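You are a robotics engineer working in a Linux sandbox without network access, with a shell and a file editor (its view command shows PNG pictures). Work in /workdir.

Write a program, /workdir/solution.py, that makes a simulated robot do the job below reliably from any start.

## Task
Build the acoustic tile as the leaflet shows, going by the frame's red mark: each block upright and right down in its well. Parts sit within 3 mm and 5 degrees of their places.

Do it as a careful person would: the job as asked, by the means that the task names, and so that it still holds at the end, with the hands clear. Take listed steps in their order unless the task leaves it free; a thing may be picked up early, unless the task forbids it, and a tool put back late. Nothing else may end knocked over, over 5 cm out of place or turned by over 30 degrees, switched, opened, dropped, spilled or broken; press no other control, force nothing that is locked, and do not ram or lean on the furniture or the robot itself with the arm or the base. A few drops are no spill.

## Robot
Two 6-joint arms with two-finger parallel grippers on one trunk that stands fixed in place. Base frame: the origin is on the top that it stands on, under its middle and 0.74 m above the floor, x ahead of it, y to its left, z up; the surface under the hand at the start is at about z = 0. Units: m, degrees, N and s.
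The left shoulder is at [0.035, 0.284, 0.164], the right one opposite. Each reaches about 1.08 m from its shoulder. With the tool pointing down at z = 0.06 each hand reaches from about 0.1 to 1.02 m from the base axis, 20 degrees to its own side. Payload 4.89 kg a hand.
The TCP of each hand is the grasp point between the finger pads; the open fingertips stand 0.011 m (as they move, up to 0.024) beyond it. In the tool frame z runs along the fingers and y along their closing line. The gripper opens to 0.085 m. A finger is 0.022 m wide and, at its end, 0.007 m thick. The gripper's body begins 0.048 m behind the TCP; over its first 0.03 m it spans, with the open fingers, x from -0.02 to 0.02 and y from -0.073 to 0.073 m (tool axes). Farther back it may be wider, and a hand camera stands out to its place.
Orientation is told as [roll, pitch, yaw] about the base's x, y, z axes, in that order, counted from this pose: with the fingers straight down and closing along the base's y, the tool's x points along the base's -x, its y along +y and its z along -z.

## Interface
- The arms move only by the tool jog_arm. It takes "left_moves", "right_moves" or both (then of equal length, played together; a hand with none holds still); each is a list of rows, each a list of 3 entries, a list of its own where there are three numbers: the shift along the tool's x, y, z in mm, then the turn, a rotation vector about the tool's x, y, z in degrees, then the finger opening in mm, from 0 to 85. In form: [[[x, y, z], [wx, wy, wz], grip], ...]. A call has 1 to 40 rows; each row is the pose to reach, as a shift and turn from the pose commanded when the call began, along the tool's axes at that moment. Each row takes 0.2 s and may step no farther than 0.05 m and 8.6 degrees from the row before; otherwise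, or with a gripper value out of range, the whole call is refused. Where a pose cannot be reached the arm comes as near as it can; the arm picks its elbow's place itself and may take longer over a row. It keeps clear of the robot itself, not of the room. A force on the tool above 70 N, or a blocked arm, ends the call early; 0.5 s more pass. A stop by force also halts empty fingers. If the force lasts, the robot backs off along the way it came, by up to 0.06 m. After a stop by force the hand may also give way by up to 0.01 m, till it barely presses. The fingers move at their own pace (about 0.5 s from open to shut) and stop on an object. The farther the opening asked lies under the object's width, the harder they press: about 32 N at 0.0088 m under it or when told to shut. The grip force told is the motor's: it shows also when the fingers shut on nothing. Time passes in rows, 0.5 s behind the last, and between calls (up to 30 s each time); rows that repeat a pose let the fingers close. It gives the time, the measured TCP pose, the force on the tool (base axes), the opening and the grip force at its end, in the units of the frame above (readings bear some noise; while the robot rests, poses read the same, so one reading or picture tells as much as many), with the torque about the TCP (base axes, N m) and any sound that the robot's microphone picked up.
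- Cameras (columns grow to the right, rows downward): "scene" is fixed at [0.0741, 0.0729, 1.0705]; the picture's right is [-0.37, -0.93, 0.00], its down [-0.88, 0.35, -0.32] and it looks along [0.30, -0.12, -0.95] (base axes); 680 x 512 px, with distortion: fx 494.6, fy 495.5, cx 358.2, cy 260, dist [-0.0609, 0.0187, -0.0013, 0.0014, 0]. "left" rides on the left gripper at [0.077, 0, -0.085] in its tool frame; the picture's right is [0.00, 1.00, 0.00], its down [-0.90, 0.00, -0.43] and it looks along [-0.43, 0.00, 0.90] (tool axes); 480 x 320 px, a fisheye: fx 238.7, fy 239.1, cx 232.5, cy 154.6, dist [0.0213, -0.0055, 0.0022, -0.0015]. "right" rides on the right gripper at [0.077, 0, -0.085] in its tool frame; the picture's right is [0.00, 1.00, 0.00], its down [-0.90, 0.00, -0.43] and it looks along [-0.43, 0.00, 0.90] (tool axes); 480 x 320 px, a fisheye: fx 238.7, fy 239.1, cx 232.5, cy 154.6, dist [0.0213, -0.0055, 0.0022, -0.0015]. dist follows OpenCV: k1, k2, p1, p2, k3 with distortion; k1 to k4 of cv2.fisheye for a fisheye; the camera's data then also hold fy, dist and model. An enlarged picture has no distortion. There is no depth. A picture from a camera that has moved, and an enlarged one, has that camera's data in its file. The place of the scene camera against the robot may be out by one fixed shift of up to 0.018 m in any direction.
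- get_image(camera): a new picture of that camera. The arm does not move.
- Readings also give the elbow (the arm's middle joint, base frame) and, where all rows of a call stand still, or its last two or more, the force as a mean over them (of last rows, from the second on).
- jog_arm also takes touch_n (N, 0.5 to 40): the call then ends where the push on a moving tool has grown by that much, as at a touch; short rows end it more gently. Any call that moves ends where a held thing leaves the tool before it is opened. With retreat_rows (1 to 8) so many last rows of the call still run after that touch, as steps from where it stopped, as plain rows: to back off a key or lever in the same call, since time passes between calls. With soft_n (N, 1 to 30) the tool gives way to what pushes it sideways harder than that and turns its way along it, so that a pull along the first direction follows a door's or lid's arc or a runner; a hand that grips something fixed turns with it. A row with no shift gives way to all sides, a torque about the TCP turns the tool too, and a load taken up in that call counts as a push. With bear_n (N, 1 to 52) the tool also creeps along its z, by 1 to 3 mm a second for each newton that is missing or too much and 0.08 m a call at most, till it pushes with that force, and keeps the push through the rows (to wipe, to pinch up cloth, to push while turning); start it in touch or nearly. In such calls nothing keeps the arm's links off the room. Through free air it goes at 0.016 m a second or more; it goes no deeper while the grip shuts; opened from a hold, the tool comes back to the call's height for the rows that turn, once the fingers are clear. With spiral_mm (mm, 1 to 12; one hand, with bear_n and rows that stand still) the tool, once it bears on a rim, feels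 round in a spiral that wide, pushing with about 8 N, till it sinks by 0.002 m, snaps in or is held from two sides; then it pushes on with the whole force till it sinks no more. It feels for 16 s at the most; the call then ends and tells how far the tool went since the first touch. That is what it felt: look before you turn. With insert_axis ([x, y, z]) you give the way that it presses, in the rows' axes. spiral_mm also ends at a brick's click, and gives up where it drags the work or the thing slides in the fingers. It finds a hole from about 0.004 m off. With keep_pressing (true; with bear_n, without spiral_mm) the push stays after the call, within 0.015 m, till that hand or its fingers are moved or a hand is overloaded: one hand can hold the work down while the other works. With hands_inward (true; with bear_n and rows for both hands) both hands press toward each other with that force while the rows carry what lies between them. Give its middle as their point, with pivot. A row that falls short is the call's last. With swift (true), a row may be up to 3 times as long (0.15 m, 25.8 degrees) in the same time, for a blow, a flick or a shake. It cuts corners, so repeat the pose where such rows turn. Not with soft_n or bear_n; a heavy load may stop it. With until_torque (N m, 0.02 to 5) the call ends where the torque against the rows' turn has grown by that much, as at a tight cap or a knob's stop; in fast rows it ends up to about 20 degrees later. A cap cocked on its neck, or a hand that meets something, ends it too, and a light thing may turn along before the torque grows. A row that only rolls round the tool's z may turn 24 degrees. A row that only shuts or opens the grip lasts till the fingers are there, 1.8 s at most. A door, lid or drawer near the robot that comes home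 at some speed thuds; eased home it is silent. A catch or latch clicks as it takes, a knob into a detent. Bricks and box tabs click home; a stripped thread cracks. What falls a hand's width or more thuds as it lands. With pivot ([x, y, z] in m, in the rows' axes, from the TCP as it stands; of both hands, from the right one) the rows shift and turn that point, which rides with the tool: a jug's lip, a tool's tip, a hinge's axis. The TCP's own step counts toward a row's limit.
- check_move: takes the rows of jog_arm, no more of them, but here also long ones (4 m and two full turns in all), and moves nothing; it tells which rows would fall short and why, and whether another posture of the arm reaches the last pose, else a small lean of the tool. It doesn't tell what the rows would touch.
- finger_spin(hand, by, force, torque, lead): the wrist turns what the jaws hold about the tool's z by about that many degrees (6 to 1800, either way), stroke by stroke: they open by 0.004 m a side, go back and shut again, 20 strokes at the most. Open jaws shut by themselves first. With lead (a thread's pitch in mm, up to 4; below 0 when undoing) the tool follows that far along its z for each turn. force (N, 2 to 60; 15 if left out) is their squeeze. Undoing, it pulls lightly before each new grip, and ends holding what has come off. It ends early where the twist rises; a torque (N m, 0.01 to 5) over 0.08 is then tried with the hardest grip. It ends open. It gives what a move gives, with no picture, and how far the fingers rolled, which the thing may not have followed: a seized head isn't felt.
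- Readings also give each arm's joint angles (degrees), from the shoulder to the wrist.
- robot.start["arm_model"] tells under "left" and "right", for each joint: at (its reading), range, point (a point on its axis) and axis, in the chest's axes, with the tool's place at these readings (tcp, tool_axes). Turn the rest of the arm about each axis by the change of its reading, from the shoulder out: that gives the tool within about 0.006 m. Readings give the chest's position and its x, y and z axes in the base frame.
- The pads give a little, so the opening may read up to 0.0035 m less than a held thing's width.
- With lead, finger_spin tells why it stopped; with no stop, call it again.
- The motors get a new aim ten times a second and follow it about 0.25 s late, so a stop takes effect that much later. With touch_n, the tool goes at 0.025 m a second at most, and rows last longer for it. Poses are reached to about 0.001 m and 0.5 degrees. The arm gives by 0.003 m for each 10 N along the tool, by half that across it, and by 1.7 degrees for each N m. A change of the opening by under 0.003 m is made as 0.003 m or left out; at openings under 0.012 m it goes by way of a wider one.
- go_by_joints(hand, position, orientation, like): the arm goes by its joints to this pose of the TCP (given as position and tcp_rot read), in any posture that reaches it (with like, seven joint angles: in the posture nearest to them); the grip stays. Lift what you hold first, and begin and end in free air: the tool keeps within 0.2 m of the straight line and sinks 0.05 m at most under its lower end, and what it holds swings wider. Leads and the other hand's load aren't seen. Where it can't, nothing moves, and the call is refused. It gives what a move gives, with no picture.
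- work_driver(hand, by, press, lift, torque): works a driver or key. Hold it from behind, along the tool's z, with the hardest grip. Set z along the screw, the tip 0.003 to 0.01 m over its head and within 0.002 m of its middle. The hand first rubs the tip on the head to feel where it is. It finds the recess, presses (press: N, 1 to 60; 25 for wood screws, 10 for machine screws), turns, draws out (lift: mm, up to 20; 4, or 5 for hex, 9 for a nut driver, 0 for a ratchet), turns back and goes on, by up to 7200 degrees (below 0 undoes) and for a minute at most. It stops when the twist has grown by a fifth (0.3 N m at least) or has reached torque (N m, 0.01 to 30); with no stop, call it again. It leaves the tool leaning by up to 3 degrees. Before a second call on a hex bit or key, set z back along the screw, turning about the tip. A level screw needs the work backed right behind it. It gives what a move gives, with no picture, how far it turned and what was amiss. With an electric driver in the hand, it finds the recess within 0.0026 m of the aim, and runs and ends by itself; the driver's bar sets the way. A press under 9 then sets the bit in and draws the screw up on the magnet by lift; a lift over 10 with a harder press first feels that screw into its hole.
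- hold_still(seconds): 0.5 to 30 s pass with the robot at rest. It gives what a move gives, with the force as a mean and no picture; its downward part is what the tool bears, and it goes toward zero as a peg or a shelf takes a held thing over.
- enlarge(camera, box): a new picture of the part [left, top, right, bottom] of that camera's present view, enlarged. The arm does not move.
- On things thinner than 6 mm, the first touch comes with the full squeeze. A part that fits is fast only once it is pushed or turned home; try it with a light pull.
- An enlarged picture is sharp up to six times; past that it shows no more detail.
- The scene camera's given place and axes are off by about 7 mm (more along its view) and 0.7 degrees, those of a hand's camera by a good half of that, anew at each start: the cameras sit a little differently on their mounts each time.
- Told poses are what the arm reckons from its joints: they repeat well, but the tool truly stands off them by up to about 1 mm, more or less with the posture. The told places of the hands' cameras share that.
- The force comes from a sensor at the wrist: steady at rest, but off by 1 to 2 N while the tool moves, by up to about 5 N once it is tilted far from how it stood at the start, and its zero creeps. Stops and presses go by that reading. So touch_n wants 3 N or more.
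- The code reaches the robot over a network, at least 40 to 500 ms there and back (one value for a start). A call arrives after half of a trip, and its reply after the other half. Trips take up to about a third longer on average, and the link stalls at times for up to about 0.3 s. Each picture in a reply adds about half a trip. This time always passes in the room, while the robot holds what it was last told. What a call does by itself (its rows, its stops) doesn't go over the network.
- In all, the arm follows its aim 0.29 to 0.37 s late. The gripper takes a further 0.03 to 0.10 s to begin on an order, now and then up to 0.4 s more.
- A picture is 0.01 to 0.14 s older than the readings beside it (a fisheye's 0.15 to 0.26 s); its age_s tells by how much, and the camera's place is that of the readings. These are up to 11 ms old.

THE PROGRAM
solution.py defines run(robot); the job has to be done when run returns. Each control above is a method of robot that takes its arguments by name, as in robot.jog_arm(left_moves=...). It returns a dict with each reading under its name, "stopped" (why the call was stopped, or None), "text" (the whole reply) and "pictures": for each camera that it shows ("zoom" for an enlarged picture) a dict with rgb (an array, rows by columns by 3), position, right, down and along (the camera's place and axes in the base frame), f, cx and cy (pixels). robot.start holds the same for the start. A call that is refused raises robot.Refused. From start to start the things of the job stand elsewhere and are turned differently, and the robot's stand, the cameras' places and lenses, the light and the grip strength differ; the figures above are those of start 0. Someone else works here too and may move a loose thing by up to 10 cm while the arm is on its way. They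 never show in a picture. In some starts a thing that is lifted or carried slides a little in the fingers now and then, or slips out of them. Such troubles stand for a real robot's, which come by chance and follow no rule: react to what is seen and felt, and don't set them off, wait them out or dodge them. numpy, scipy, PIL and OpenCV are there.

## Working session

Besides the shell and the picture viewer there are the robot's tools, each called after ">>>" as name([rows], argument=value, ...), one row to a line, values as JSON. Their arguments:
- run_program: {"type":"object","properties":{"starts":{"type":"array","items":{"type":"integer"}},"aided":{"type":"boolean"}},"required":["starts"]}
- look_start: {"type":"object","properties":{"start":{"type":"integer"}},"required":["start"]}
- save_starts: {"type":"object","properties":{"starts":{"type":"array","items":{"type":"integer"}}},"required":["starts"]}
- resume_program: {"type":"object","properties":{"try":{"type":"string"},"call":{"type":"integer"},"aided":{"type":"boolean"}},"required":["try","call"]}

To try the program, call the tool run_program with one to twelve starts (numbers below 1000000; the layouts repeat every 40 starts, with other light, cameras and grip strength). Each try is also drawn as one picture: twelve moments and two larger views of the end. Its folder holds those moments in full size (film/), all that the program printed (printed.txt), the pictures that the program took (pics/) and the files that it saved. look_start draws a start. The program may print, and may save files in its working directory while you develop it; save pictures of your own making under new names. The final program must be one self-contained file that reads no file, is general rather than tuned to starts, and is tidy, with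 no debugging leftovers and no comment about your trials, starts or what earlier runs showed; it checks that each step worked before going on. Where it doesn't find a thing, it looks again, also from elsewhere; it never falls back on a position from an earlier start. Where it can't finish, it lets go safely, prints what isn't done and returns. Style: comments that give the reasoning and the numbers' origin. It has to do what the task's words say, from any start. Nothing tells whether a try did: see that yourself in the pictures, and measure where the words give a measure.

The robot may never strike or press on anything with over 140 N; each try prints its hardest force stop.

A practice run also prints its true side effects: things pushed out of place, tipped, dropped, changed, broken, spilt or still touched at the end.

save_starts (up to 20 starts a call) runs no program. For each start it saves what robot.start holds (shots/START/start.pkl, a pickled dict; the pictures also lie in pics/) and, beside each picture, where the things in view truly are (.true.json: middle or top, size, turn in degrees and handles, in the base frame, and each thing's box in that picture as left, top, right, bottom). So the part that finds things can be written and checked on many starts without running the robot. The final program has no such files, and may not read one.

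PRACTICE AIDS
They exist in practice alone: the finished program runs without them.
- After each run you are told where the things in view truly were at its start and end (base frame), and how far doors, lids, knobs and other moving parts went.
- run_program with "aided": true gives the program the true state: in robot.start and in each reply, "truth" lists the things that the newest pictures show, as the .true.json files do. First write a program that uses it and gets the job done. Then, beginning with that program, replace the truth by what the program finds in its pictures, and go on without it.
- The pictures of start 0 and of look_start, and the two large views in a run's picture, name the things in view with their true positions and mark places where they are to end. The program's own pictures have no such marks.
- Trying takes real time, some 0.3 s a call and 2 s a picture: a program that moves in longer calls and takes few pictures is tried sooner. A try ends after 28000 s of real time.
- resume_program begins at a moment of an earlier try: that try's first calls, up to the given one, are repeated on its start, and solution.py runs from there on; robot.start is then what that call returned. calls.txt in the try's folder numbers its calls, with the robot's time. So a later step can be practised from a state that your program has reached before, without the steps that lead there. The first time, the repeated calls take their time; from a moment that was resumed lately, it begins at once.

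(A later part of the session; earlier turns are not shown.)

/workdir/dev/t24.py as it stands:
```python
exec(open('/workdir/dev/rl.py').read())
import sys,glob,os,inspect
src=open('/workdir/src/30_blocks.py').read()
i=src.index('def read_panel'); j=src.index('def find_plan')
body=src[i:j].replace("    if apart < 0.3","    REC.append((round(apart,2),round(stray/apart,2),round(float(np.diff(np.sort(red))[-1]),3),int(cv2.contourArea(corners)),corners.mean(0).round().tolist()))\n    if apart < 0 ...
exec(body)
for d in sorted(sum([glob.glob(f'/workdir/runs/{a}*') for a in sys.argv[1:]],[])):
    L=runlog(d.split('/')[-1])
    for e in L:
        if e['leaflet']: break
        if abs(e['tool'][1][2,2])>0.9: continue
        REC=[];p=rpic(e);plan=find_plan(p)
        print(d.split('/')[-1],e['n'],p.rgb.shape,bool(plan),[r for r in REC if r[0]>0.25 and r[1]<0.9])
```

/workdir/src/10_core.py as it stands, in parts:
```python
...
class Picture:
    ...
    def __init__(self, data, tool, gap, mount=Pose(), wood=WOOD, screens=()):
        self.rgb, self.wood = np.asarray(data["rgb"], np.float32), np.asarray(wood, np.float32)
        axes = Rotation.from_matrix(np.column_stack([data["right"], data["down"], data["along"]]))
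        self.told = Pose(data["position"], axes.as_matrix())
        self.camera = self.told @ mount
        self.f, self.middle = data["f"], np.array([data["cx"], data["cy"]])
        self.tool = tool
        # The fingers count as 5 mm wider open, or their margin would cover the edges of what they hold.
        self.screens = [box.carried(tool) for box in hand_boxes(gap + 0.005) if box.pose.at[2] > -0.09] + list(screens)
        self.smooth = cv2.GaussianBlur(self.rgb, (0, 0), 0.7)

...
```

>>> run_program(starts=[7,34,28,29,30,31,32,33,35,36,37,38], aided=true)

```text
start 7: the program ran to its end; ended at 901 s after 454 calls; force stops 0; side effects: none; picture: runs/015_start7/film.png
truly, at the start (base frame, m): cream block middle [0.34, 0.41, 0.02], turned -85.0 degrees; cream block middle [0.263, 0.49, 0.02], turned -90.0 degrees; cream block middle [0.34, -0.13, 0.02], turned -84.0 degrees; cream block middle [0.263, -0.29, 0.02], turned -95.0 degrees; orange block middle [0.34, 0.49, 0.03], turned -89.0 degrees; orange block middle [0.263, 0.33, 0.03], turned -92.0 degrees; orange block middle [0.34, -0.29, 0.03], turned -86.0 degrees; orange block middle [0.263, -0.13, 0.03], turned -94.0 degrees; blue block middle [0.417, 0.41, 0.04], turned -86.0 degrees; blue block middle [0.34, 0.33, 0.04], turned -89.0 degrees; blue block middle [0.417, -0.13, 0.04], turned -85.0 degrees; blue block middle [0.34, -0.21, 0.04], turned -90.0 degrees; brown block middle [0.417, 0.49, 0.05], turned -91.0 degrees; brown block middle [0.417, 0.33, 0.05], turned -87.0 degrees; brown block middle [0.417, -0.21, 0.05], turned -84.0 degrees; brown block middle [0.417, -0.29, 0.05], turned -92.0 degrees
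truly, at the end (base frame, m): cream block middle [0.318, 0.167, 0.031], turned -90.0 degrees; cream block middle [0.363, 0.122, 0.031], turned -180.0 degrees; cream block middle [0.407, 0.078, 0.031], turned -90.0 degrees; cream block middle [0.274, 0.033, 0.031], turned -91.0 degrees; orange block middle [0.407, 0.167, 0.041], turned -89.0 degrees; orange block middle [0.274, 0.122, 0.041], turned -91.0 degrees; orange block middle [0.318, 0.077, 0.041], turned -90.0 degrees; orange block middle [0.362, 0.033, 0.041], turned -90.0 degrees; blue block middle [0.362, 0.166, 0.051], turned -90.0 degrees; blue block middle [0.407, 0.033, 0.051], turned -90.0 degrees; blue block middle [0.274, 0.077, 0.051], turned -90.0 degrees; blue block middle [0.317, 0.122, 0.051], turned -90.0 degrees; brown block middle [0.274, 0.166, 0.061], turned -90.0 degrees; brown block middle [0.407, 0.122, 0.061], turned -89.0 degrees; brown block middle [0.318, 0.033, 0.061], turned -90.0 degrees; brown block middle [0.363, 0.077, 0.061], turned -90.0 degrees
The tile is built: all 16 blocks were seen upright and right down in their wells.

start 34: the program ran to its end; ended at 852 s after 541 calls; force stops 0; side effects: none; picture: runs/015_start34/film.png
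truly, at the start (base frame, m): cream block middle [0.29, 0.26, 0.02], turned -85.0 degrees; cream block middle [0.213, 0.34, 0.02], turned -90.0 degrees; cream block middle [0.291, -0.283, 0.02], turned -83.0 degrees; cream block middle [0.217, -0.444, 0.02], turned -94.0 degrees; orange block middle [0.29, 0.34, 0.03], turned -89.0 degrees; orange block middle [0.213, 0.18, 0.03], turned -91.0 degrees; orange block middle [0.294, -0.443, 0.03], turned -86.0 degrees; orange block middle [0.214, -0.284, 0.03], turned -93.0 degrees; blue block middle [0.367, 0.26, 0.04], turned -86.0 degrees; blue block middle [0.29, 0.18, 0.04], turned -89.0 degrees; blue block middle [0.368, -0.282, 0.04], turned -84.0 degrees; blue block middle [0.293, -0.363, 0.04], turned -89.0 degrees; brown block middle [0.383, 0.325, 0.05], turned 52.0 degrees; brown block middle [0.367, 0.18, 0.05], turned -87.0 degrees; brown block middle [0.37, -0.362, 0.05], turned -83.0 degrees; brown block middle [0.371, -0.442, 0.05], turned -91.0 degrees
truly, at the end (base frame, m): cream block middle [0.267, 0.016, 0.031], turned -89.0 degrees; cream block middle [0.312, -0.029, 0.031], turned -90.0 degrees; cream block middle [0.224, -0.118, 0.031], turned 90.0 degrees; cream block middle [0.356, -0.074, 0.031], turned -90.0 degrees; orange block middle [0.356, 0.016, 0.041], turned -90.0 degrees; orange block middle [0.223, -0.029, 0.041], turned -91.0 degrees; orange block middle [0.312, -0.117, 0.041], turned -90.0 degrees; orange block middle [0.267, -0.073, 0.041], turned -91.0 degrees; blue block middle [0.268, -0.029, 0.051], turned -90.0 degrees; blue block middle [0.313, 0.016, 0.051], turned -90.0 degrees; blue block middle [0.356, -0.117, 0.051], turned 1.0 degrees; blue block middle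 [0.224, -0.073, 0.051], turned -90.0 degrees; brown block middle [0.223, 0.015, 0.061], turned 90.0 degrees; brown block middle [0.356, -0.028, 0.061], turned -90.0 degrees; brown block middle [0.268, -0.117, 0.061], turned -91.0 degrees; brown block middle [0.313, -0.074, 0.061], turned -90.0 degrees
The tile is built: all 16 blocks were seen upright and right down in their wells.

start 28: the program ran to its end; ended at 768 s after 417 calls; force stops 0; side effects: none; picture: runs/015_start28/film.png
truly, at the start (base frame, m): cream block middle [0.34, 0.36, 0.02], turned -85.0 degrees; cream block middle [0.263, 0.44, 0.02], turned -90.0 degrees; cream block middle [0.34, -0.18, 0.02], turned -84.0 degrees; cream block middle [0.263, -0.34, 0.02], turned -95.0 degrees; orange block middle [0.34, 0.44, 0.03], turned -89.0 degrees; orange block middle [0.263, 0.28, 0.03], turned -92.0 degrees; orange block middle [0.34, -0.34, 0.03], turned -86.0 degrees; orange block middle [0.263, -0.18, 0.03], turned -94.0 degrees; blue block middle [0.417, 0.36, 0.04], turned -86.0 degrees; blue block middle [0.34, 0.28, 0.04], turned -89.0 degrees; blue block middle [0.417, -0.18, 0.04], turned -85.0 degrees; blue block middle [0.34, -0.26, 0.04], turned -90.0 degrees; brown block middle [0.417, 0.44, 0.05], turned -91.0 degrees; brown block middle [0.417, 0.28, 0.05], turned -87.0 degrees; brown block middle [0.417, -0.26, 0.05], turned -84.0 degrees; brown block middle [0.417, -0.34, 0.05], turned -92.0 degrees
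truly, at the end (base frame, m): cream block middle [0.318, 0.116, 0.031], turned -91.0 degrees; cream block middle [0.362, 0.071, 0.031], turned -91.0 degrees; cream block middle [0.406, 0.026, 0.031], turned -91.0 degrees; cream block middle [0.272, -0.018, 0.031], turned 179.0 degrees; orange block middle [0.407, 0.114, 0.041], turned -91.0 degrees; orange block middle [0.273, 0.071, 0.041], turned -91.0 degrees; orange block middle [0.317, 0.026, 0.041], turned -91.0 degrees; orange block middle [0.36, -0.019, 0.041], turned -91.0 degrees; blue block middle [0.318, 0.071, 0.051], turned -91.0 degrees; blue block middle [0.363, 0.115, 0.051], turned -91.0 degrees; blue block middle [0.272, 0.027, 0.051], turned -91.0 degrees; blue block middle [0.405, -0.019, 0.051], turned -91.0 degrees; brown block middle [0.274, 0.116, 0.061], turned -91.0 degrees; brown block middle [0.406, 0.07, 0.061], turned -90.0 degrees; brown block middle [0.362, 0.026, 0.061], turned 89.0 degrees; brown block middle [0.316, -0.018, 0.061], turned -91.0 degrees
The tile is built: all 16 blocks were seen upright and right down in their wells.

start 29: the program ran to its end; ended at 678 s after 429 calls; force stops 0; side effects: none; picture: runs/015_start29/film.png
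truly, at the start (base frame, m): cream block middle [0.34, 0.31, 0.02], turned -85.0 degrees; cream block middle [0.263, 0.39, 0.02], turned -90.0 degrees; cream block middle [0.34, -0.23, 0.02], turned -84.0 degrees; cream block middle [0.263, -0.39, 0.02], turned -95.0 degrees; orange block middle [0.34, 0.39, 0.03], turned -89.0 degrees; orange block middle [0.263, 0.23, 0.03], turned -91.0 degrees; orange block middle [0.34, -0.39, 0.03], turned -86.0 degrees; orange block middle [0.263, -0.23, 0.03], turned -94.0 degrees; blue block middle [0.417, 0.31, 0.04], turned -86.0 degrees; blue block middle [0.34, 0.23, 0.04], turned -89.0 degrees; blue block middle [0.417, -0.23, 0.04], turned -85.0 degrees; blue block middle [0.34, -0.31, 0.04], turned -90.0 degrees; brown block middle [0.417, 0.39, 0.05], turned -91.0 degrees; brown block middle [0.417, 0.23, 0.05], turned -87.0 degrees; brown block middle [0.417, -0.31, 0.05], turned -84.0 degrees; brown block middle [0.417, -0.39, 0.05], turned -92.0 degrees
truly, at the end (base frame, m): cream block middle [0.318, 0.067, 0.031], turned -90.0 degrees; cream block middle [0.363, 0.022, 0.031], turned -90.0 degrees; cream block middle [0.407, -0.022, 0.031], turned -89.0 degrees; cream block middle [0.274, -0.066, 0.031], turned -91.0 degrees; orange block middle [0.407, 0.066, 0.041], turned -90.0 degrees; orange block middle [0.273, 0.023, 0.041], turned -90.0 degrees; orange block middle [0.318, -0.022, 0.041], turned -90.0 degrees; orange block middle [0.362, -0.066, 0.041], turned -90.0 degrees; blue block middle [0.318, 0.022, 0.051], turned -90.0 degrees; blue block middle [0.363, 0.067, 0.051], turned -90.0 degrees; blue block middle [0.407, -0.066, 0.051], turned -90.0 degrees; blue block middle [0.274,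 -0.022, 0.051], turned 90.0 degrees; brown block middle [0.362, -0.023, 0.061], turned -90.0 degrees; brown block middle [0.273, 0.067, 0.061], turned -90.0 degrees; brown block middle [0.318, -0.067, 0.061], turned -90.0 degrees; brown block middle [0.407, 0.023, 0.061], turned -90.0 degrees
The tile is built: all 16 blocks were seen upright and right down in their wells.

start 30: the program ran to its end; ended at 934 s after 553 calls; force stops 0; side effects: none; picture: runs/015_start30/film.png
truly, at the start (base frame, m): cream block middle [0.34, 0.31, 0.02], turned -85.0 degrees; cream block middle [0.263, 0.39, 0.02], turned -90.0 degrees; cream block middle [0.34, -0.23, 0.02], turned -84.0 degrees; cream block middle [0.263, -0.39, 0.02], turned -95.0 degrees; orange block middle [0.34, 0.39, 0.03], turned -89.0 degrees; orange block middle [0.263, 0.23, 0.03], turned -92.0 degrees; orange block middle [0.34, -0.39, 0.03], turned -86.0 degrees; orange block middle [0.263, -0.23, 0.03], turned -94.0 degrees; blue block middle [0.417, 0.31, 0.04], turned -86.0 degrees; blue block middle [0.34, 0.23, 0.04], turned -89.0 degrees; blue block middle [0.417, -0.23, 0.04], turned -85.0 degrees; blue block middle [0.34, -0.31, 0.04], turned -90.0 degrees; brown block middle [0.417, 0.39, 0.05], turned -91.0 degrees; brown block middle [0.417, 0.23, 0.05], turned -87.0 degrees; brown block middle [0.417, -0.31, 0.05], turned -84.0 degrees; brown block middle [0.417, -0.39, 0.05], turned -92.0 degrees
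truly, at the end (base frame, m): cream block middle [0.363, 0.022, 0.031], turned -91.0 degrees; cream block middle [0.318, 0.067, 0.031], turned -90.0 degrees; cream block middle [0.407, -0.023, 0.031], turned -90.0 degrees; cream block middle [0.273, -0.067, 0.031], turned -90.0 degrees; orange block middle [0.407, 0.067, 0.041], turned -90.0 degrees; orange block middle [0.273, 0.023, 0.041], turned -90.0 degrees; orange block middle [0.317, -0.023, 0.041], turned -90.0 degrees; orange block middle [0.362, -0.067, 0.041], turned -90.0 degrees; blue block middle [0.318, 0.023, 0.051], turned -90.0 degrees; blue block middle [0.363, 0.066, 0.051], turned -90.0 degrees; blue block middle [0.406, -0.067, 0.051], turned -90.0 degrees; blue block middle [0.274, -0.022, 0.051], turned -90.0 degrees; brown block middle [0.274, 0.066, 0.061], turned -90.0 degrees; brown block middle [0.407, 0.022, 0.061], turned -90.0 degrees; brown block middle [0.317, -0.067, 0.061], turned -91.0 degrees; brown block middle [0.362, -0.023, 0.061], turned 0.0 degrees
The tile is built: all 16 blocks were seen upright and right down in their wells.

start 31: the program ran to its end; ended at 1141 s after 586 calls; force stops 0; side effects: none; picture: runs/015_start31/film.png
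truly, at the start (base frame, m): cream block middle [0.34, 0.31, 0.02], turned -85.0 degrees; cream block middle [0.263, 0.39, 0.02], turned -90.0 degrees; cream block middle [0.34, -0.23, 0.02], turned -84.0 degrees; cream block middle [0.263, -0.39, 0.02], turned -95.0 degrees; orange block middle [0.34, 0.39, 0.03], turned -89.0 degrees; orange block middle [0.263, 0.23, 0.03], turned -92.0 degrees; orange block middle [0.34, -0.39, 0.03], turned -86.0 degrees; orange block middle [0.263, -0.23, 0.03], turned -94.0 degrees; blue block middle [0.417, 0.31, 0.04], turned -86.0 degrees; blue block middle [0.34, 0.23, 0.04], turned -89.0 degrees; blue block middle [0.417, -0.23, 0.04], turned -85.0 degrees; blue block middle [0.34, -0.31, 0.04], turned -90.0 degrees; brown block middle [0.417, 0.39, 0.05], turned -91.0 degrees; brown block middle [0.417, 0.23, 0.05], turned -87.0 degrees; brown block middle [0.417, -0.31, 0.05], turned -84.0 degrees; brown block middle [0.417, -0.39, 0.05], turned -92.0 degrees
truly, at the end (base frame, m): cream block middle [0.317, 0.066, 0.031], turned -90.0 degrees; cream block middle [0.362, 0.022, 0.031], turned -90.0 degrees; cream block middle [0.406, -0.023, 0.031], turned -90.0 degrees; cream block middle [0.273, -0.067, 0.031], turned -91.0 degrees; orange block middle [0.407, 0.066, 0.041], turned -90.0 degrees; orange block middle [0.273, 0.021, 0.041], turned -90.0 degrees; orange block middle [0.318, -0.023, 0.041], turned 0.0 degrees; orange block middle [0.362, -0.067, 0.041], turned -89.0 degrees; blue block middle [0.362, 0.066, 0.051], turned 0.0 degrees; blue block middle [0.318, 0.022, 0.051], turned 0.0 degrees; blue block middle [0.274, -0.022, 0.051], turned -91.0 degrees; blue block middle [0.406, -0.067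, 0.051], turned -90.0 degrees; brown block middle [0.273, 0.066, 0.061], turned -90.0 degrees; brown block middle [0.407, 0.021, 0.061], turned -90.0 degrees; brown block middle [0.362, -0.023, 0.061], turned 90.0 degrees; brown block middle [0.317, -0.067, 0.061], turned -91.0 degrees
The tile is built: all 16 blocks were seen upright and right down in their wells.

start 32: the program ran to its end; ended at 632 s after 409 calls; force stops 0; side effects: none; picture: runs/015_start32/film.png
truly, at the start (base frame, m): cream block middle [0.34, 0.31, 0.02], turned -85.0 degrees; cream block middle [0.263, 0.39, 0.02], turned -90.0 degrees; cream block middle [0.34, -0.23, 0.02], turned -84.0 degrees; cream block middle [0.263, -0.39, 0.02], turned -95.0 degrees; orange block middle [0.34, 0.39, 0.03], turned -89.0 degrees; orange block middle [0.263, 0.23, 0.03], turned -91.0 degrees; orange block middle [0.34, -0.39, 0.03], turned -86.0 degrees; orange block middle [0.263, -0.23, 0.03], turned -94.0 degrees; blue block middle [0.417, 0.31, 0.04], turned -86.0 degrees; blue block middle [0.34, 0.23, 0.04], turned -89.0 degrees; blue block middle [0.417, -0.23, 0.04], turned -85.0 degrees; blue block middle [0.34, -0.31, 0.04], turned -90.0 degrees; brown block middle [0.424, 0.415, 0.05], turned -168.0 degrees; brown block middle [0.417, 0.23, 0.05], turned -87.0 degrees; brown block middle [0.417, -0.31, 0.05], turned -84.0 degrees; brown block middle [0.417, -0.39, 0.05], turned -92.0 degrees
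truly, at the end (base frame, m): cream block middle [0.318, 0.066, 0.031], turned -90.0 degrees; cream block middle [0.363, 0.022, 0.031], turned -90.0 degrees; cream block middle [0.407, -0.022, 0.031], turned -91.0 degrees; cream block middle [0.273, -0.067, 0.031], turned -91.0 degrees; orange block middle [0.407, 0.066, 0.041], turned -90.0 degrees; orange block middle [0.274, 0.022, 0.041], turned -90.0 degrees; orange block middle [0.318, -0.022, 0.041], turned -90.0 degrees; orange block middle [0.362, -0.067, 0.041], turned -90.0 degrees; blue block middle [0.318, 0.022, 0.051], turned -90.0 degrees; blue block middle [0.363, 0.066, 0.051], turned -90.0 degrees; blue block middle [0.407, -0.067, 0.051], turned -1.0 degrees; blue block middle [0.273, -0.022, 0.051], turned 90.0 degrees; brown block middle [0.274, 0.066, 0.061], turned 180.0 degrees; brown block middle [0.407, 0.022, 0.061], turned -90.0 degrees; brown block middle [0.318, -0.067, 0.061], turned -91.0 degrees; brown block middle [0.363, -0.023, 0.061], turned -90.0 degrees
The tile is built: all 16 blocks were seen upright and right down in their wells.

start 33: the program ran to its end; ended at 647 s after 394 calls; force stops 0; side effects: none; picture: runs/015_start33/film.png
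truly, at the start (base frame, m): cream block middle [0.34, 0.26, 0.02], turned -85.0 degrees; cream block middle [0.263, 0.34, 0.02], turned -90.0 degrees; cream block middle [0.34, -0.28, 0.02], turned -84.0 degrees; cream block middle [0.263, -0.44, 0.02], turned -95.0 degrees; orange block middle [0.34, 0.34, 0.03], turned -89.0 degrees; orange block middle [0.263, 0.18, 0.03], turned -91.0 degrees; orange block middle [0.34, -0.44, 0.03], turned -86.0 degrees; orange block middle [0.263, -0.28, 0.03], turned -94.0 degrees; blue block middle [0.417, 0.26, 0.04], turned -86.0 degrees; blue block middle [0.34, 0.18, 0.04], turned -89.0 degrees; blue block middle [0.417, -0.28, 0.04], turned -85.0 degrees; blue block middle [0.34, -0.36, 0.04], turned -90.0 degrees; brown block middle [0.417, 0.34, 0.05], turned -91.0 degrees; brown block middle [0.417, 0.18, 0.05], turned -87.0 degrees; brown block middle [0.417, -0.36, 0.05], turned -84.0 degrees; brown block middle [0.417, -0.44, 0.05], turned -92.0 degrees
truly, at the end (base frame, m): cream block middle [0.318, 0.017, 0.031], turned -89.0 degrees; cream block middle [0.362, -0.028, 0.031], turned -91.0 degrees; cream block middle [0.407, -0.072, 0.031], turned -90.0 degrees; cream block middle [0.273, -0.117, 0.031], turned -91.0 degrees; orange block middle [0.407, 0.016, 0.041], turned -89.0 degrees; orange block middle [0.273, -0.028, 0.041], turned -92.0 degrees; orange block middle [0.318, -0.072, 0.041], turned -90.0 degrees; orange block middle [0.363, -0.117, 0.041], turned -89.0 degrees; blue block middle [0.318, -0.028, 0.051], turned -90.0 degrees; blue block middle [0.363, 0.017, 0.051], turned -90.0 degrees; blue block middle [0.274, -0.072, 0.051], turned -90.0 degrees; blue block middle [0.407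, -0.117, 0.051], turned -90.0 degrees; brown block middle [0.273, 0.017, 0.061], turned -90.0 degrees; brown block middle [0.407, -0.028, 0.061], turned -90.0 degrees; brown block middle [0.362, -0.072, 0.061], turned -90.0 degrees; brown block middle [0.318, -0.117, 0.061], turned -91.0 degrees
The tile is built: all 16 blocks were seen upright and right down in their wells.

start 35: the program ran to its end; ended at 698 s after 385 calls; force stops 0; side effects: none; picture: runs/015_start35/film.png
truly, at the start (base frame, m): cream block middle [0.34, 0.31, 0.02], turned -85.0 degrees; cream block middle [0.263, 0.39, 0.02], turned -90.0 degrees; cream block middle [0.34, -0.23, 0.02], turned -84.0 degrees; cream block middle [0.263, -0.39, 0.02], turned -95.0 degrees; orange block middle [0.34, 0.39, 0.03], turned -89.0 degrees; orange block middle [0.263, 0.23, 0.03], turned -92.0 degrees; orange block middle [0.34, -0.39, 0.03], turned -86.0 degrees; orange block middle [0.263, -0.23, 0.03], turned -94.0 degrees; blue block middle [0.417, 0.31, 0.04], turned -86.0 degrees; blue block middle [0.34, 0.23, 0.04], turned -89.0 degrees; blue block middle [0.417, -0.23, 0.04], turned -85.0 degrees; blue block middle [0.34, -0.31, 0.04], turned -90.0 degrees; brown block middle [0.433, 0.383, 0.05], turned 160.0 degrees; brown block middle [0.417, 0.23, 0.05], turned -87.0 degrees; brown block middle [0.417, -0.31, 0.05], turned -84.0 degrees; brown block middle [0.417, -0.39, 0.05], turned -92.0 degrees
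truly, at the end (base frame, m): cream block middle [0.318, 0.067, 0.031], turned -89.0 degrees; cream block middle [0.363, 0.022, 0.031], turned -90.0 degrees; cream block middle [0.407, -0.023, 0.031], turned -90.0 degrees; cream block middle [0.274, -0.067, 0.031], turned -90.0 degrees; orange block middle [0.407, 0.066, 0.041], turned -90.0 degrees; orange block middle [0.274, 0.022, 0.041], turned -90.0 degrees; orange block middle [0.318, -0.023, 0.041], turned -90.0 degrees; orange block middle [0.363, -0.067, 0.041], turned -90.0 degrees; blue block middle [0.318, 0.021, 0.051], turned -90.0 degrees; blue block middle [0.363, 0.066, 0.051], turned -90.0 degrees; blue block middle [0.407, -0.067, 0.051], turned -91.0 degrees; blue block middle [0.273, -0.023, 0.051], turned -90.0 degrees; brown block middle [0.274, 0.066, 0.061], turned -180.0 degrees; brown block middle [0.407, 0.021, 0.061], turned -90.0 degrees; brown block middle [0.318, -0.067, 0.061], turned -90.0 degrees; brown block middle [0.362, -0.023, 0.061], turned -90.0 degrees
The tile is built: all 16 blocks were seen upright and right down in their wells.

start 36: the program ran to its end; ended at 607 s after 391 calls; force stops 0; side effects: none; picture: runs/015_start36/film.png
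truly, at the start (base frame, m): cream block middle [0.34, 0.31, 0.02], turned -85.0 degrees; cream block middle [0.263, 0.39, 0.02], turned -90.0 degrees; cream block middle [0.34, -0.23, 0.02], turned -84.0 degrees; cream block middle [0.263, -0.39, 0.02], turned -95.0 degrees; orange block middle [0.34, 0.39, 0.03], turned -89.0 degrees; orange block middle [0.263, 0.23, 0.03], turned -92.0 degrees; orange block middle [0.34, -0.39, 0.03], turned -86.0 degrees; orange block middle [0.263, -0.23, 0.03], turned -94.0 degrees; blue block middle [0.417, 0.31, 0.04], turned -86.0 degrees; blue block middle [0.34, 0.23, 0.04], turned -89.0 degrees; blue block middle [0.417, -0.23, 0.04], turned -85.0 degrees; blue block middle [0.34, -0.31, 0.04], turned -90.0 degrees; brown block middle [0.417, 0.39, 0.05], turned -91.0 degrees; brown block middle [0.417, 0.23, 0.05], turned -87.0 degrees; brown block middle [0.417, -0.31, 0.05], turned -84.0 degrees; brown block middle [0.417, -0.39, 0.05], turned -92.0 degrees
truly, at the end (base frame, m): cream block middle [0.363, 0.022, 0.031], turned -89.0 degrees; cream block middle [0.318, 0.067, 0.031], turned -90.0 degrees; cream block middle [0.407, -0.022, 0.031], turned -90.0 degrees; cream block middle [0.273, -0.067, 0.031], turned -90.0 degrees; orange block middle [0.407, 0.066, 0.041], turned -89.0 degrees; orange block middle [0.274, 0.022, 0.041], turned -90.0 degrees; orange block middle [0.318, -0.022, 0.041], turned -91.0 degrees; orange block middle [0.362, -0.067, 0.041], turned -90.0 degrees; blue block middle [0.318, 0.022, 0.051], turned -90.0 degrees; blue block middle [0.363, 0.066, 0.051], turned -90.0 degrees; blue block middle [0.274, -0.022, 0.051], turned -90.0 degrees; blue block middle [0.406,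 -0.067, 0.051], turned -90.0 degrees; brown block middle [0.274, 0.066, 0.061], turned -90.0 degrees; brown block middle [0.407, 0.022, 0.061], turned -90.0 degrees; brown block middle [0.363, -0.023, 0.061], turned -90.0 degrees; brown block middle [0.317, -0.066, 0.061], turned -90.0 degrees
The tile is built: all 16 blocks were seen upright and right down in their wells.

start 37: the program ran to its end; ended at 728 s after 420 calls; force stops 0; side effects: none; picture: runs/015_start37/film.png
truly, at the start (base frame, m): cream block middle [0.34, 0.36, 0.02], turned -85.0 degrees; cream block middle [0.263, 0.44, 0.02], turned -90.0 degrees; cream block middle [0.34, -0.18, 0.02], turned -84.0 degrees; cream block middle [0.263, -0.34, 0.02], turned -95.0 degrees; orange block middle [0.34, 0.44, 0.03], turned -89.0 degrees; orange block middle [0.263, 0.28, 0.03], turned -92.0 degrees; orange block middle [0.34, -0.34, 0.03], turned -86.0 degrees; orange block middle [0.263, -0.18, 0.03], turned -94.0 degrees; blue block middle [0.417, 0.36, 0.04], turned -86.0 degrees; blue block middle [0.34, 0.28, 0.04], turned -89.0 degrees; blue block middle [0.417, -0.18, 0.04], turned -85.0 degrees; blue block middle [0.34, -0.26, 0.04], turned -90.0 degrees; brown block middle [0.417, 0.44, 0.05], turned -91.0 degrees; brown block middle [0.417, 0.28, 0.05], turned -87.0 degrees; brown block middle [0.417, -0.26, 0.05], turned -84.0 degrees; brown block middle [0.417, -0.34, 0.05], turned -92.0 degrees
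truly, at the end (base frame, m): cream block middle [0.318, 0.116, 0.031], turned -90.0 degrees; cream block middle [0.362, 0.071, 0.031], turned -90.0 degrees; cream block middle [0.406, 0.027, 0.031], turned -90.0 degrees; cream block middle [0.272, -0.018, 0.031], turned 90.0 degrees; orange block middle [0.407, 0.116, 0.041], turned -90.0 degrees; orange block middle [0.272, 0.072, 0.041], turned -90.0 degrees; orange block middle [0.362, -0.018, 0.041], turned -90.0 degrees; orange block middle [0.318, 0.027, 0.041], turned -90.0 degrees; blue block middle [0.318, 0.071, 0.051], turned -90.0 degrees; blue block middle [0.361, 0.116, 0.051], turned -90.0 degrees; blue block middle [0.273, 0.027, 0.051], turned -91.0 degrees; blue block middle [0.406, -0.018, 0.051], turned -90.0 degrees; brown block middle [0.273, 0.116, 0.061], turned -90.0 degrees; brown block middle [0.406, 0.071, 0.061], turned -91.0 degrees; brown block middle [0.317, -0.018, 0.061], turned -91.0 degrees; brown block middle [0.362, 0.027, 0.061], turned -89.0 degrees
The tile is built: all 16 blocks were seen upright and right down in their wells.

start 38: the program ran to its end; ended at 798 s after 464 calls; force stops 0; side effects: none; picture: runs/015_start38/film.png
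truly, at the start (base frame, m): cream block middle [0.34, 0.41, 0.02], turned -85.0 degrees; cream block middle [0.263, 0.49, 0.02], turned -90.0 degrees; cream block middle [0.34, -0.13, 0.02], turned -84.0 degrees; cream block middle [0.263, -0.29, 0.02], turned -95.0 degrees; orange block middle [0.34, 0.49, 0.03], turned -89.0 degrees; orange block middle [0.263, 0.33, 0.03], turned -92.0 degrees; orange block middle [0.34, -0.29, 0.03], turned -86.0 degrees; orange block middle [0.263, -0.13, 0.03], turned -94.0 degrees; blue block middle [0.417, 0.41, 0.04], turned -86.0 degrees; blue block middle [0.34, 0.33, 0.04], turned -89.0 degrees; blue block middle [0.417, -0.13, 0.04], turned -85.0 degrees; blue block middle [0.34, -0.21, 0.04], turned -90.0 degrees; brown block middle [0.417, 0.49, 0.05], turned -91.0 degrees; brown block middle [0.417, 0.33, 0.05], turned -87.0 degrees; brown block middle [0.417, -0.21, 0.05], turned -84.0 degrees; brown block middle [0.417, -0.29, 0.05], turned -92.0 degrees
truly, at the end (base frame, m): cream block middle [0.318, 0.167, 0.031], turned -90.0 degrees; cream block middle [0.363, 0.122, 0.031], turned -90.0 degrees; cream block middle [0.407, 0.078, 0.031], turned -90.0 degrees; cream block middle [0.273, 0.033, 0.031], turned 89.0 degrees; orange block middle [0.407, 0.166, 0.041], turned -90.0 degrees; orange block middle [0.274, 0.122, 0.041], turned -91.0 degrees; orange block middle [0.318, 0.078, 0.041], turned -90.0 degrees; orange block middle [0.362, 0.033, 0.041], turned -180.0 degrees; blue block middle [0.318, 0.122, 0.051], turned -90.0 degrees; blue block middle [0.362, 0.167, 0.051], turned -90.0 degrees; blue block middle [0.274, 0.078, 0.051], turned -90.0 degrees; blue block middle [0.407, 0.033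, 0.051], turned -90.0 degrees; brown block middle [0.274, 0.167, 0.061], turned -90.0 degrees; brown block middle [0.407, 0.122, 0.061], turned -90.0 degrees; brown block middle [0.363, 0.077, 0.061], turned -91.0 degrees; brown block middle [0.318, 0.033, 0.061], turned -90.0 degrees
The tile is built: all 16 blocks were seen upright and right down in their wells.
```

```bash
cd /workdir && cp -r src /tmp/src_v5 && python3 dev/t24.py 015 | sed 's/np.float32//g' | cut -c1-170; python3 dev/odd.py 015 | cut -c1-170 | grep -v 'check:' | head -230
```

```text
015_start28 9 (480, 480, 3) True [((0.75), (0.1), 0.157, 10502, [324.0, 278.0])]
015_start29 9 (480, 480, 3) True [((0.77), (0.1), 0.148, 10926, [294.0, 264.0])]
015_start30 9 (480, 480, 3) True [((0.77), (0.08), 0.135, 11550, [273.0, 266.0])]
015_start31 9 (480, 480, 3) True [((0.81), (0.09), 0.177, 11822, [344.0, 262.0])]
015_start32 9 (480, 480, 3) True [((0.82), (0.08), 0.201, 12093, [244.0, 266.0])]
015_start33 9 (480, 480, 3) True [((0.83), (0.1), 0.171, 11609, [284.0, 269.0])]
015_start34 9 (480, 480, 3) True [((0.85), (0.12), 0.181, 11551, [270.0, 270.0])]
015_start35 9 (480, 480, 3) True [((0.83), (0.09), 0.196, 11021, [320.0, 268.0])]
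015_start36 9 (480, 480, 3) True [((0.83), (0.07), 0.195, 9907, [328.0, 283.0])]
015_start37 9 (480, 480, 3) True [((0.82), (0.07), 0.184, 11553, [285.0, 270.0])]
015_start38 9 (480, 480, 3) True [((0.82), (0.1), 0.179, 12372, [335.0, 261.0])]
015_start7 9 (480, 480, 3) True [((0.77), (0.09), 0.18, 11174, [239.0, 268.0])]
== 015_start28
[  83.7 #44] SOUND heard thud
[  85.4 #45] FORCED SLIP at [278.6, -18.5, 162.0] cream
[  86.5 #46]   SLIPPED [278.1, -18.5, 108.2]
[  86.5 #46] SEARCH ['cream'] [ 0.2781 -0.0185  0.1082]
[  89.6 #49]   discover 1 0.2s [] []
[  94.6 #52]   discover 2 1.9s ['cream@[250.4, 36.7, 42.6] tilt4.9 yaw12 ERR[-0.6, -0.3, -2.4] truetilt 1'] []
[ 255.7 #136] FORCED SLIP at [362.2, -18.7, 115.2] orange
[ 256.9 #137]   SLIPPED [362.0, -17.4, 114.6]
[ 256.9 #137] SEARCH ['orange'] [ 0.362  -0.0174  0.1146]
[ 259.5 #140]   discover 1 0.1s [] [(2, 0)]
[ 408.9 #224] STOP stopped in row 3 (left hand): the held thing left the tool; the commanded pose is now the measured one [0.418, 0.3593, 0.105] [-0.3, 0.1, -0.2] 0.0287
[ 410.0 #225]   SLIPPED [418.0, 359.3, 105.0]
[ 410.0 #225]   PICK FAILED 0.0287
[ 410.0 #225] SEARCH ['blue'] [0.418  0.3593 0.105 ]
[ 412.6 #228]   discover 1 0.3s ['blue@[419.4, 357.6, 37.5] tilt0.0 yaw4 ERR[1.4, -1.4, -2.5] truetilt 0'] []
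[ 475.9 #260] FORCED SLIP at [407.0, -18.3, 155.4] blue
[ 476.9 #261]   SLIPPED [405.8, -18.0, 155.7]
[ 476.9 #261] SEARCH ['blue'] [ 0.4058 -0.018   0.1557]
[ 479.3 #264]   discover 1 0.4s [] []
[ 484.7 #267]   discover 2 2.1s ['blue@[412.4, -20.5, 54.8] tilt17.1 yaw179 ERR[-1.6, -2.5, -0.2] truetilt 15'] []
[ 564.8 #313] SOUND heard thud
[ 566.5 #314] FORCED SLIP at [366.7, -141.0, 205.5] brown
[ 567.6 #315]   SLIPPED [337.8, -71.7, 204.6]
[ 567.6 #315] SEARCH ['brown'] [ 0.3378 -0.0717  0.2046]
[ 570.0 #318]   discover 1 0.4s ['brown@[368.9, -218.0, 22.8] tilt90.0 yaw83 ERR[0.9, -3.0, -2.2] truetilt 90'] []
[ 723.5 #393]   let go; None brown@[339.3, -181.6, 50.0] tilt0.0 yaw89 filled 15 loose 1
== 015_start29
[  71.5 #44] SOUND heard thud
[  73.1 #45] FORCED SLIP at [271.3, -263.9, 161.3] cream
[  74.0 #46]   SLIPPED [272.9, -191.8, 161.5]
[  74.0 #46] SEARCH ['cream'] [ 0.2729 -0.1918  0.1615]
[  76.0 #49]   discover 1 0.4s ['cream@[265.2, -308.0, 18.1] tilt0.0 yaw-2 ERR[-0.8, 0.0, -1.9] truetilt 0'] []
[ 307.3 #193] SOUND heard thud
[ 308.8 #194] FORCED SLIP at [406.8, 67.9, 127.9] orange
[ 309.8 #195]   SLIPPED [406.6, 67.3, 114.7]
[ 309.8 #195] SEARCH ['orange'] [0.4066 0.0673 0.1147]
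[ 311.9 #198]   discover 1 0.1s [] [(3, 3)]
[ 388.4 #248] SOUND heard thud
[ 389.9 #249] FORCED SLIP at [382.9, -152.8, 185.6] blue
[ 390.8 #250]   SLIPPED [402.7, -83.5, 185.6]
[ 390.8 #250] SEARCH ['blue'] [ 0.4027 -0.0835  0.1856]
[ 392.4 #253]   discover 1 0.6s ['blue@[372.2, -240.0, 23.5] tilt90.0 yaw103 ERR[-0.8, -1.0, -1.5] truetilt 90'] []
[ 500.0 #316] SOUND heard thud
[ 501.6 #317] FORCED SLIP at [382.1, -150.7, 214.7] brown
[ 502.5 #318]   SLIPPED [372.4, -77.6, 215.0]
[ 502.5 #318] SEARCH ['brown'] [ 0.3724 -0.0776  0.215 ]
[ 504.5 #321]   discover 1 0.6s [] []
[ 509.4 #324]   discover 2 3.0s ['brown@[387.4, -136.0, 36.0] tilt66.2 yaw-176 ERR[-0.6, -0.0, -0.0] truetilt 66'] []
[ 622.4 #394] SEARCH ['blue'] [ 0.40753025 -0.06578876  0.        ]
[ 631.6 #398]   discover 1 0.2s [] []
[ 635.9 #401]   discover 2 1.7s ['blue@[407.9, -61.5, 53.7] tilt9.5 yaw-91 ERR[0.9, 0.5, -0.3] truetilt 10'] []
[ 663.0 #419]   let go; (3, 0)  filled 16 loose 0
== 015_start30
[  78.0 #45]   held moved [-2.0, 0.8, -5.9] turn 12.4 merit 0.95 in tool [-1.3, 0.8, 22.8] ERR[2.9, 0.6, 3.9] truetilt 3
[  83.3 #48]   held moved [-2.2, 0.2, 4.8] turn 0.7 merit 0.84 in tool [-3.5, 1.0, 27.6] ERR[4.6, 0.5, -1.6] truetilt 15
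[  93.3 #56]   let go; None cream@[261.8, -391.2, 20.0] tilt0.0 yaw0 filled 0 loose 16
[ 113.7 #67]   held moved [-3.6, 1.1, -2.2] turn 12.3 merit 1.00 in tool [-4.6, 1.1, 27.7] ERR[5.1, 1.1, -0.5] truetilt 3
[ 117.4 #70]   held moved [-0.1, 0.1, 0.9] turn 0.4 merit 0.84 in tool [-4.7, 1.2, 28.7] ERR[4.8, 1.2, -2.1] truetilt 15
[ 117.4 #70]   frame [339.1, 0.7, -0.3] 0.1 share 1.00 seen 20
[ 124.4 #74]   lowered [0.3, 0.2, 6.8] 0.6 [0.0, -0.3, -0.8] 0.04
[ 127.6 #77]   let go; (0, 0)  filled 0 loose 15 MISSING ['cream']
[ 127.6 #77] SEARCH ['cream'] [ 0.27258484 -0.06620838  0.03790869]
[ 131.1 #80]   discover 1 0.2s [] []
[ 135.8 #83]   discover 2 2.3s ['cream@[269.9, -67.6, 35.3] tilt22.6 yaw180 ERR[-0.1, -0.6, -2.7] truetilt 25'] []
[ 191.2 #112] FORCED SLIP at [340.3, 310.1, 118.8] cream
[ 192.1 #113]   SLIPPED [340.2, 310.2, 159.8]
[ 192.1 #113] SEARCH ['cream'] [0.3402 0.3102 0.1598]
[ 193.9 #116]   discover 1 0.2s ['cream@[339.0, 310.3, 18.0] tilt0.0 yaw5 ERR[-1.0, 1.3, -2.0] truetilt 0'] []
[ 207.6 #123]   PICK FAILED 0.0564
[ 207.6 #123] SEARCH ['cream'] [0.26223807 0.39073403 0.01897134]
[ 210.1 #126]   discover 1 0.5s [] []
[ 215.2 #129]   discover 2 0.6s ['cream@[263.2, 299.2, 18.3] tilt0.0 yaw89 ERR[-1.8, 1.2, -1.7] truetilt 0'] []
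[ 327.3 #193] SOUND heard thud
[ 328.9 #194] FORCED SLIP at [362.0, -66.5, 152.7] orange
[ 329.8 #195]   SLIPPED [363.0, -66.6, 116.0]
[ 329.8 #195] SEARCH ['orange'] [ 0.363  -0.0666  0.116 ]
[ 332.2 #198]   discover 1 0.1s [] []
[ 336.8 #201]   discover 2 1.4s [] []
[ 345.8 #205]   discover 3 1.3s [] []
[ 351.6 #208]   discover 1 0.2s [] []
[ 356.3 #211]   discover 2 1.9s [] []
[ 365.8 #215]   discover 3 2.9s [] []
[ 373.2 #218]   discover 1 0.2s [] []
[ 377.9 #221]   discover 2 2.1s [] []
[ 384.7 #225]   discover 1 0.3s [] []
[ 389.5 #228]   discover 2 2.0s ['orange@[289.8, -308.3, 29.5] tilt0.7 yaw79 ERR[-0.2, -0.3, -0.5] truetilt 0'] []
[ 590.9 #348] SOUND heard thud
[ 592.5 #349] FORCED SLIP at [353.9, -257.4, 185.6] blue
[ 593.5 #350]   SLIPPED [372.8, -187.8, 185.7]
[ 593.5 #350] SEARCH ['blue'] [ 0.3728 -0.1878  0.1857]
[ 595.3 #353]   discover 1 0.7s ['blue@[350.0, -297.8, 37.9] tilt0.0 yaw-3 ERR[-1.0, -0.8, -2.1] truetilt 0'] []
[ 697.9 #418] SOUND heard thud
[ 699.5 #419] FORCED SLIP at [413.9, -371.6, 215.3] brown
[ 700.5 #420]   SLIPPED [403.2, -297.6, 214.9]
[ 700.5 #420] SEARCH ['brown'] [ 0.4032 -0.2976  0.2149]
[ 702.6 #423]   discover 1 0.3s ['brown@[362.0, -391.6, 23.2] tilt90.0 yaw5 ERR[-1.0, -0.6, -1.8] truetilt 90'] []
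[ 804.7 #486]   let go; None brown@[339.0, -391.3, 25.0] tilt90.0 yaw-0 filled 15 loose 1
[ 841.9 #507]   let go; None brown@[339.0, -309.7, 25.0] tilt90.0 yaw-136 filled 15 loose 1
[ 886.8 #524]   let go; None brown@[416.5, -310.5, 50.0] tilt0.0 yaw-90 filled 15 loose 1
== 015_start31
[ 160.1 #82] FORCED SLIP at [317.4, 66.8, 89.9] cream
[ 161.3 #83]   SLIPPED [318.4, 66.8, 89.9]
[ 161.3 #83] SEARCH ['cream'] [0.3184 0.0668 0.0899]
[ 164.0 #86]   discover 1 0.2s [] [(1, 3)]
[ 321.0 #170] FORCED SLIP at [332.2, -260.5, 176.7] orange
[ 322.2 #171]   SLIPPED [328.1, -187.4, 177.2]
[ 322.2 #171] SEARCH ['orange'] [ 0.3281 -0.1874  0.1772]
[ 324.3 #174]   discover 1 0.1s [] []
[ 329.5 #177]   discover 2 1.7s [] []
[ 339.5 #181]   discover 3 2.3s [] []
[ 346.9 #184]   discover 1 0.2s [] []
[ 352.2 #187]   discover 2 2.2s [] []
[ 359.8 #191]   discover 1 0.2s [] []
[ 365.1 #194]   discover 2 2.7s [] []
[ 376.2 #198]   discover 3 3.1s [] []
[ 384.4 #201]   discover 1 0.2s [] []
[ 389.8 #204]   discover 2 2.1s [] []
[ 400.1 #208]   discover 3 3.1s [] []
[ 408.3 #211]   discover 1 0.1s [] []
[ 413.5 #214]   discover 2 2.0s [] []
[ 423.8 #218]   discover 3 2.6s [] []
[ 431.4 #221]   discover 1 0.3s ['orange@[349.1, -382.5, 22.6] tilt90.0 yaw112 ERR[0.1, 0.5, -2.4] truetilt 90'] []
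[ 466.6 #240]   let go; None orange@[262.3, -229.5, 25.0] tilt90.0 yaw-135 filled 7 loose 9
[ 508.7 #265]   let go; None orange@[339.5, -389.9, 25.0] tilt90.0 yaw-0 filled 7 loose 9
[ 542.8 #284]   let go; None orange@[339.1, -229.4, 25.0] tilt90.0 yaw-0 filled 7 loose 9
[ 576.0 #303]   let go; None orange@[262.4, -389.7, 25.0] tilt90.0 yaw-1 filled 7 loose 9
[ 611.2 #322]   let go; None orange@[261.6, 228.8, 25.0] tilt90.0 yaw165 filled 7 loose 9
[ 661.2 #343]   let go; None orange@[262.4, 389.2, 30.0] tilt0.0 yaw90 filled 7 loose 9
[ 715.4 #370] SOUND heard thud
[ 717.2 #371] FORCED SLIP at [355.1, 115.4, 185.6] blue
[ 718.4 #372]   SLIPPED [361.1, 67.0, 186.1]
[ 718.4 #372] SEARCH ['blue'] [0.3611 0.067  0.1861]
[ 720.5 #375]   discover 1 0.5s [] []
[ 726.0 #378]   discover 2 2.0s ['blue@[420.6, 158.4, 26.4] tilt78.7 yaw164 ERR[-0.4, -0.6, -1.6] truetilt 78'] []
[ 734.4 #381]   GONE ['brown@[417.8, 229.7, 48.5] tilt0.0 yaw3']
[ 734.4 #381]   PICK FAILED 0.056
[ 734.4 #381] SEARCH ['brown'] [0.41784866 0.22974608 0.04846437]
[ 738.1 #384]   discover 1 0.5s ['brown@[428.9, 246.8, 48.3] tilt0.0 yaw82 ERR[-0.1, -0.2, -1.7] truetilt 0'] []
[ 888.6 #457]   let go; None blue@[339.4, 388.8, 40.0] tilt0.0 yaw180 filled 11 loose 5
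[1009.1 #521] SOUND heard thud
[1010.9 #522] FORCED SLIP at [409.2, -292.5, 206.1] brown
[1012.0 #523]   SLIPPED [380.7, -223.2, 205.8]
[1012.0 #523] SEARCH ['brown'] [ 0.3807 -0.2232  0.2058]
[1014.6 #526]   discover 1 0.6s ['brown@[409.3, -261.8, 23.5] tilt90.0 yaw97 ERR[-0.7, 1.2, -1.5] truetilt 90'] []
[1096.1 #562]   let go; None brown@[417.0, -309.2, 50.0] tilt0.0 yaw-90 filled 15 loose 1
== 015_start32
[  70.9 #45]   frame [341.6, -0.9, 0.2] -0.4 share 0.92 seen 24
[ 102.3 #62] SOUND heard thud
[ 103.8 #63] FORCED SLIP at [324.6, 118.1, 160.2] cream
[ 104.7 #64]   SLIPPED [321.4, 66.1, 160.0]
[ 104.7 #64] SEARCH ['cream'] [0.3214 0.0661 0.16  ]
[ 106.2 #67]   discover 1 1.1s [] []
[ 111.4 #70]   discover 2 1.2s ['cream@[325.2, 150.2, 15.2] tilt0.0 yaw-1 ERR[0.2, -0.8, 0.2] truetilt 0'] []
[ 245.7 #156] FORCED SLIP at [333.3, -261.5, 175.7] orange
[ 246.6 #157]   SLIPPED [328.8, -187.6, 175.9]
[ 246.6 #157] SEARCH ['orange'] [ 0.3288 -0.1876  0.1759]
[ 248.2 #160]   discover 1 0.6s [] []
[ 252.9 #163]   discover 2 2.7s ['orange@[337.5, -301.9, 100.0] tilt0.5 yaw1 ERR[-0.5, 0.1, 0.0] truetilt 0'] []
[ 413.8 #266] SOUND heard thud
[ 415.2 #267] FORCED SLIP at [393.5, -119.6, 185.1] blue
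[ 416.1 #268]   SLIPPED [407.0, -67.2, 185.5]
[ 416.1 #268] SEARCH ['blue'] [ 0.407  -0.0672  0.1855]
[ 417.7 #271]   discover 1 0.3s ['blue@[369.5, -202.3, 23.7] tilt90.0 yaw97 ERR[-0.5, -1.3, -5.3] truetilt 96'] []
[ 421.6 #274]   GONE ['blue@[418.8, -230.8, 39.3] tilt0.0 yaw93']
[ 421.6 #274]   PICK FAILED 0.0563
[ 421.6 #274] SEARCH ['blue'] [ 0.41875548 -0.23075114  0.0393184 ]
[ 423.7 #277]   discover 1 0.5s ['blue@[420.6, -262.1, 38.1] tilt0.0 yaw54 ERR[1.6, -1.1, -1.9] truetilt 0'] []
[ 591.8 #378] SOUND heard thud
[ 593.2 #379] FORCED SLIP at [297.1, 118.3, 205.9] brown
[ 594.1 #380]   SLIPPED [274.6, 65.5, 205.0]
[ 594.1 #380] SEARCH ['brown'] [0.2746 0.0655 0.205 ]
[ 596.1 #383]   discover 1 0.6s ['brown@[305.9, 140.7, 46.1] tilt0.0 yaw3 ERR[-0.1, -0.3, 1.1] truetilt 0'] []
== 015_start33
[  70.4 #41]   PICK FAILED 0.0562
[  70.4 #41] SEARCH ['cream'] [ 0.26400875 -0.44016718  0.01812112]
[  73.0 #44]   discover 1 0.4s [] []
[  78.0 #47]   discover 2 0.6s ['cream@[269.3, -349.2, 18.2] tilt0.0 yaw83 ERR[1.3, -0.2, -1.8] truetilt 0'] []
[ 125.6 #75] FORCED SLIP at [341.0, -279.5, 160.5] cream
[ 126.6 #76]   SLIPPED [357.8, -228.3, 160.3]
[ 126.6 #76] SEARCH ['cream'] [ 0.3578 -0.2283  0.1603]
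[ 128.4 #79]   discover 1 0.8s [] []
[ 133.8 #82]   discover 2 0.5s ['cream@[341.1, -280.2, 18.2] tilt0.0 yaw93 ERR[1.1, -0.2, -1.8] truetilt 0'] []
[ 250.0 #149] FORCED SLIP at [264.2, 179.8, 118.8] orange
[ 251.0 #150]   SLIPPED [263.5, 179.9, 164.4]
[ 251.0 #150] SEARCH ['orange'] [0.2635 0.1799 0.1644]
[ 252.8 #153]   discover 1 0.3s ['orange@[262.4, 179.7, 27.9] tilt0.0 yaw85 ERR[0.4, -1.3, -2.1] truetilt 0'] []
[ 484.2 #292] SOUND heard thud
[ 485.9 #293] FORCED SLIP at [318.5, -28.2, 186.9] blue
[ 486.9 #294]   SLIPPED [319.3, -27.8, 186.0]
[ 486.9 #294] SEARCH ['blue'] [ 0.3193 -0.0278  0.186 ]
[ 488.7 #297]   discover 1 0.4s [] [(1, 2)]
[ 568.7 #345] SOUND heard thud
[ 570.3 #346] FORCED SLIP at [417.8, -360.2, 205.8] brown
[ 571.4 #347]   SLIPPED [396.8, -308.3, 205.6]
[ 571.4 #347] SEARCH ['brown'] [ 0.3968 -0.3083  0.2056]
[ 573.7 #350]   discover 1 0.6s ['brown@[418.4, -361.3, 47.7] tilt0.0 yaw7 ERR[1.4, -1.3, -2.3] truetilt 0'] []
== 015_start34
[  53.1 #34] survey 15 missing ['orange'] cr bl or br br or bl cr or br cr bl bl cr br or clutter 1
[  53.1 #34] SEARCH ['orange'] None
[  58.0 #37]   discover 1 0.1s [] []
[  62.4 #40]   discover 2 1.7s [] []
[  71.2 #44]   discover 3 1.4s [] []
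[  76.8 #47]   discover 1 0.3s [] []
[  81.2 #50]   discover 2 2.3s [] []
[  87.9 #54]   discover 1 0.2s [] []
[  92.3 #57]   discover 2 1.7s [] []
[ 101.2 #61]   discover 3 2.2s [] []
[ 107.7 #64]   discover 1 0.2s [] []
[ 112.0 #67]   discover 2 1.1s [] []
[ 120.3 #71]   discover 3 1.0s [] []
[ 125.5 #74]   discover 1 0.2s [] []
[ 129.9 #77]   discover 2 0.9s [] []
[ 137.9 #81]   discover 3 1.8s [] []
[ 148.2 #85]   discover 1 0.3s ['orange@[213.1, 179.0, 27.5] tilt0.0 yaw-2 ERR[0.1, -1.0, -2.5] truetilt 0'] []
[ 194.2 #113]   held moved [-3.0, -0.3, 0.4] turn 6.9 merit 1.00 in tool [-2.9, -0.3, 29.5] ERR[1.8, -0.3, -3.1] truetilt 0
[ 197.4 #116]   held moved [0.2, -0.0, 0.0] turn 0.2 merit 1.00 in tool [-2.7, -0.3, 29.5] ERR[1.6, -0.7, -2.9] truetilt 7
[ 206.7 #122]   lowered [0.5, -0.5, 4.3] 0.2 [0.7, -0.4, 1.1] 0.0399
[ 209.6 #125]   let go; (2, 2)  filled 1 loose 14 MISSING ['cream']
[ 209.6 #125] SEARCH ['cream'] [ 0.31199583 -0.02876011  0.03527229]
[ 212.8 #128]   discover 1 0.8s [] []
[ 217.8 #131]   discover 2 3.2s ['cream@[310.9, -30.0, 36.8] tilt21.8 yaw178 ERR[-0.1, -2.0, -0.2] truetilt 23'] []
[ 273.9 #162] FORCED SLIP at [230.5, -134.9, 161.0] cream
[ 274.8 #163]   SLIPPED [223.4, -118.0, 143.1]
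[ 274.8 #163] SEARCH ['cream'] [ 0.2234 -0.118   0.1431]
[ 276.8 #166]   discover 1 0.3s [] []
[ 281.2 #169]   discover 2 2.2s [] []
[ 287.8 #173]   GONE ['orange@[213.4, -284.2, 28.6] tilt0.0 yaw-3']
[ 287.8 #173]   discover 1 0.7s ['orange@[212.9, -292.5, 28.1] tilt0.0 yaw-6 ERR[-1.1, -0.5, -1.9] truetilt 0'] []
[ 292.9 #176]   discover 2 0.5s ['cream@[183.6, -252.7, 19.4] tilt0.0 yaw42 ERR[0.6, -2.7, -5.6] truetilt 17'] []
```

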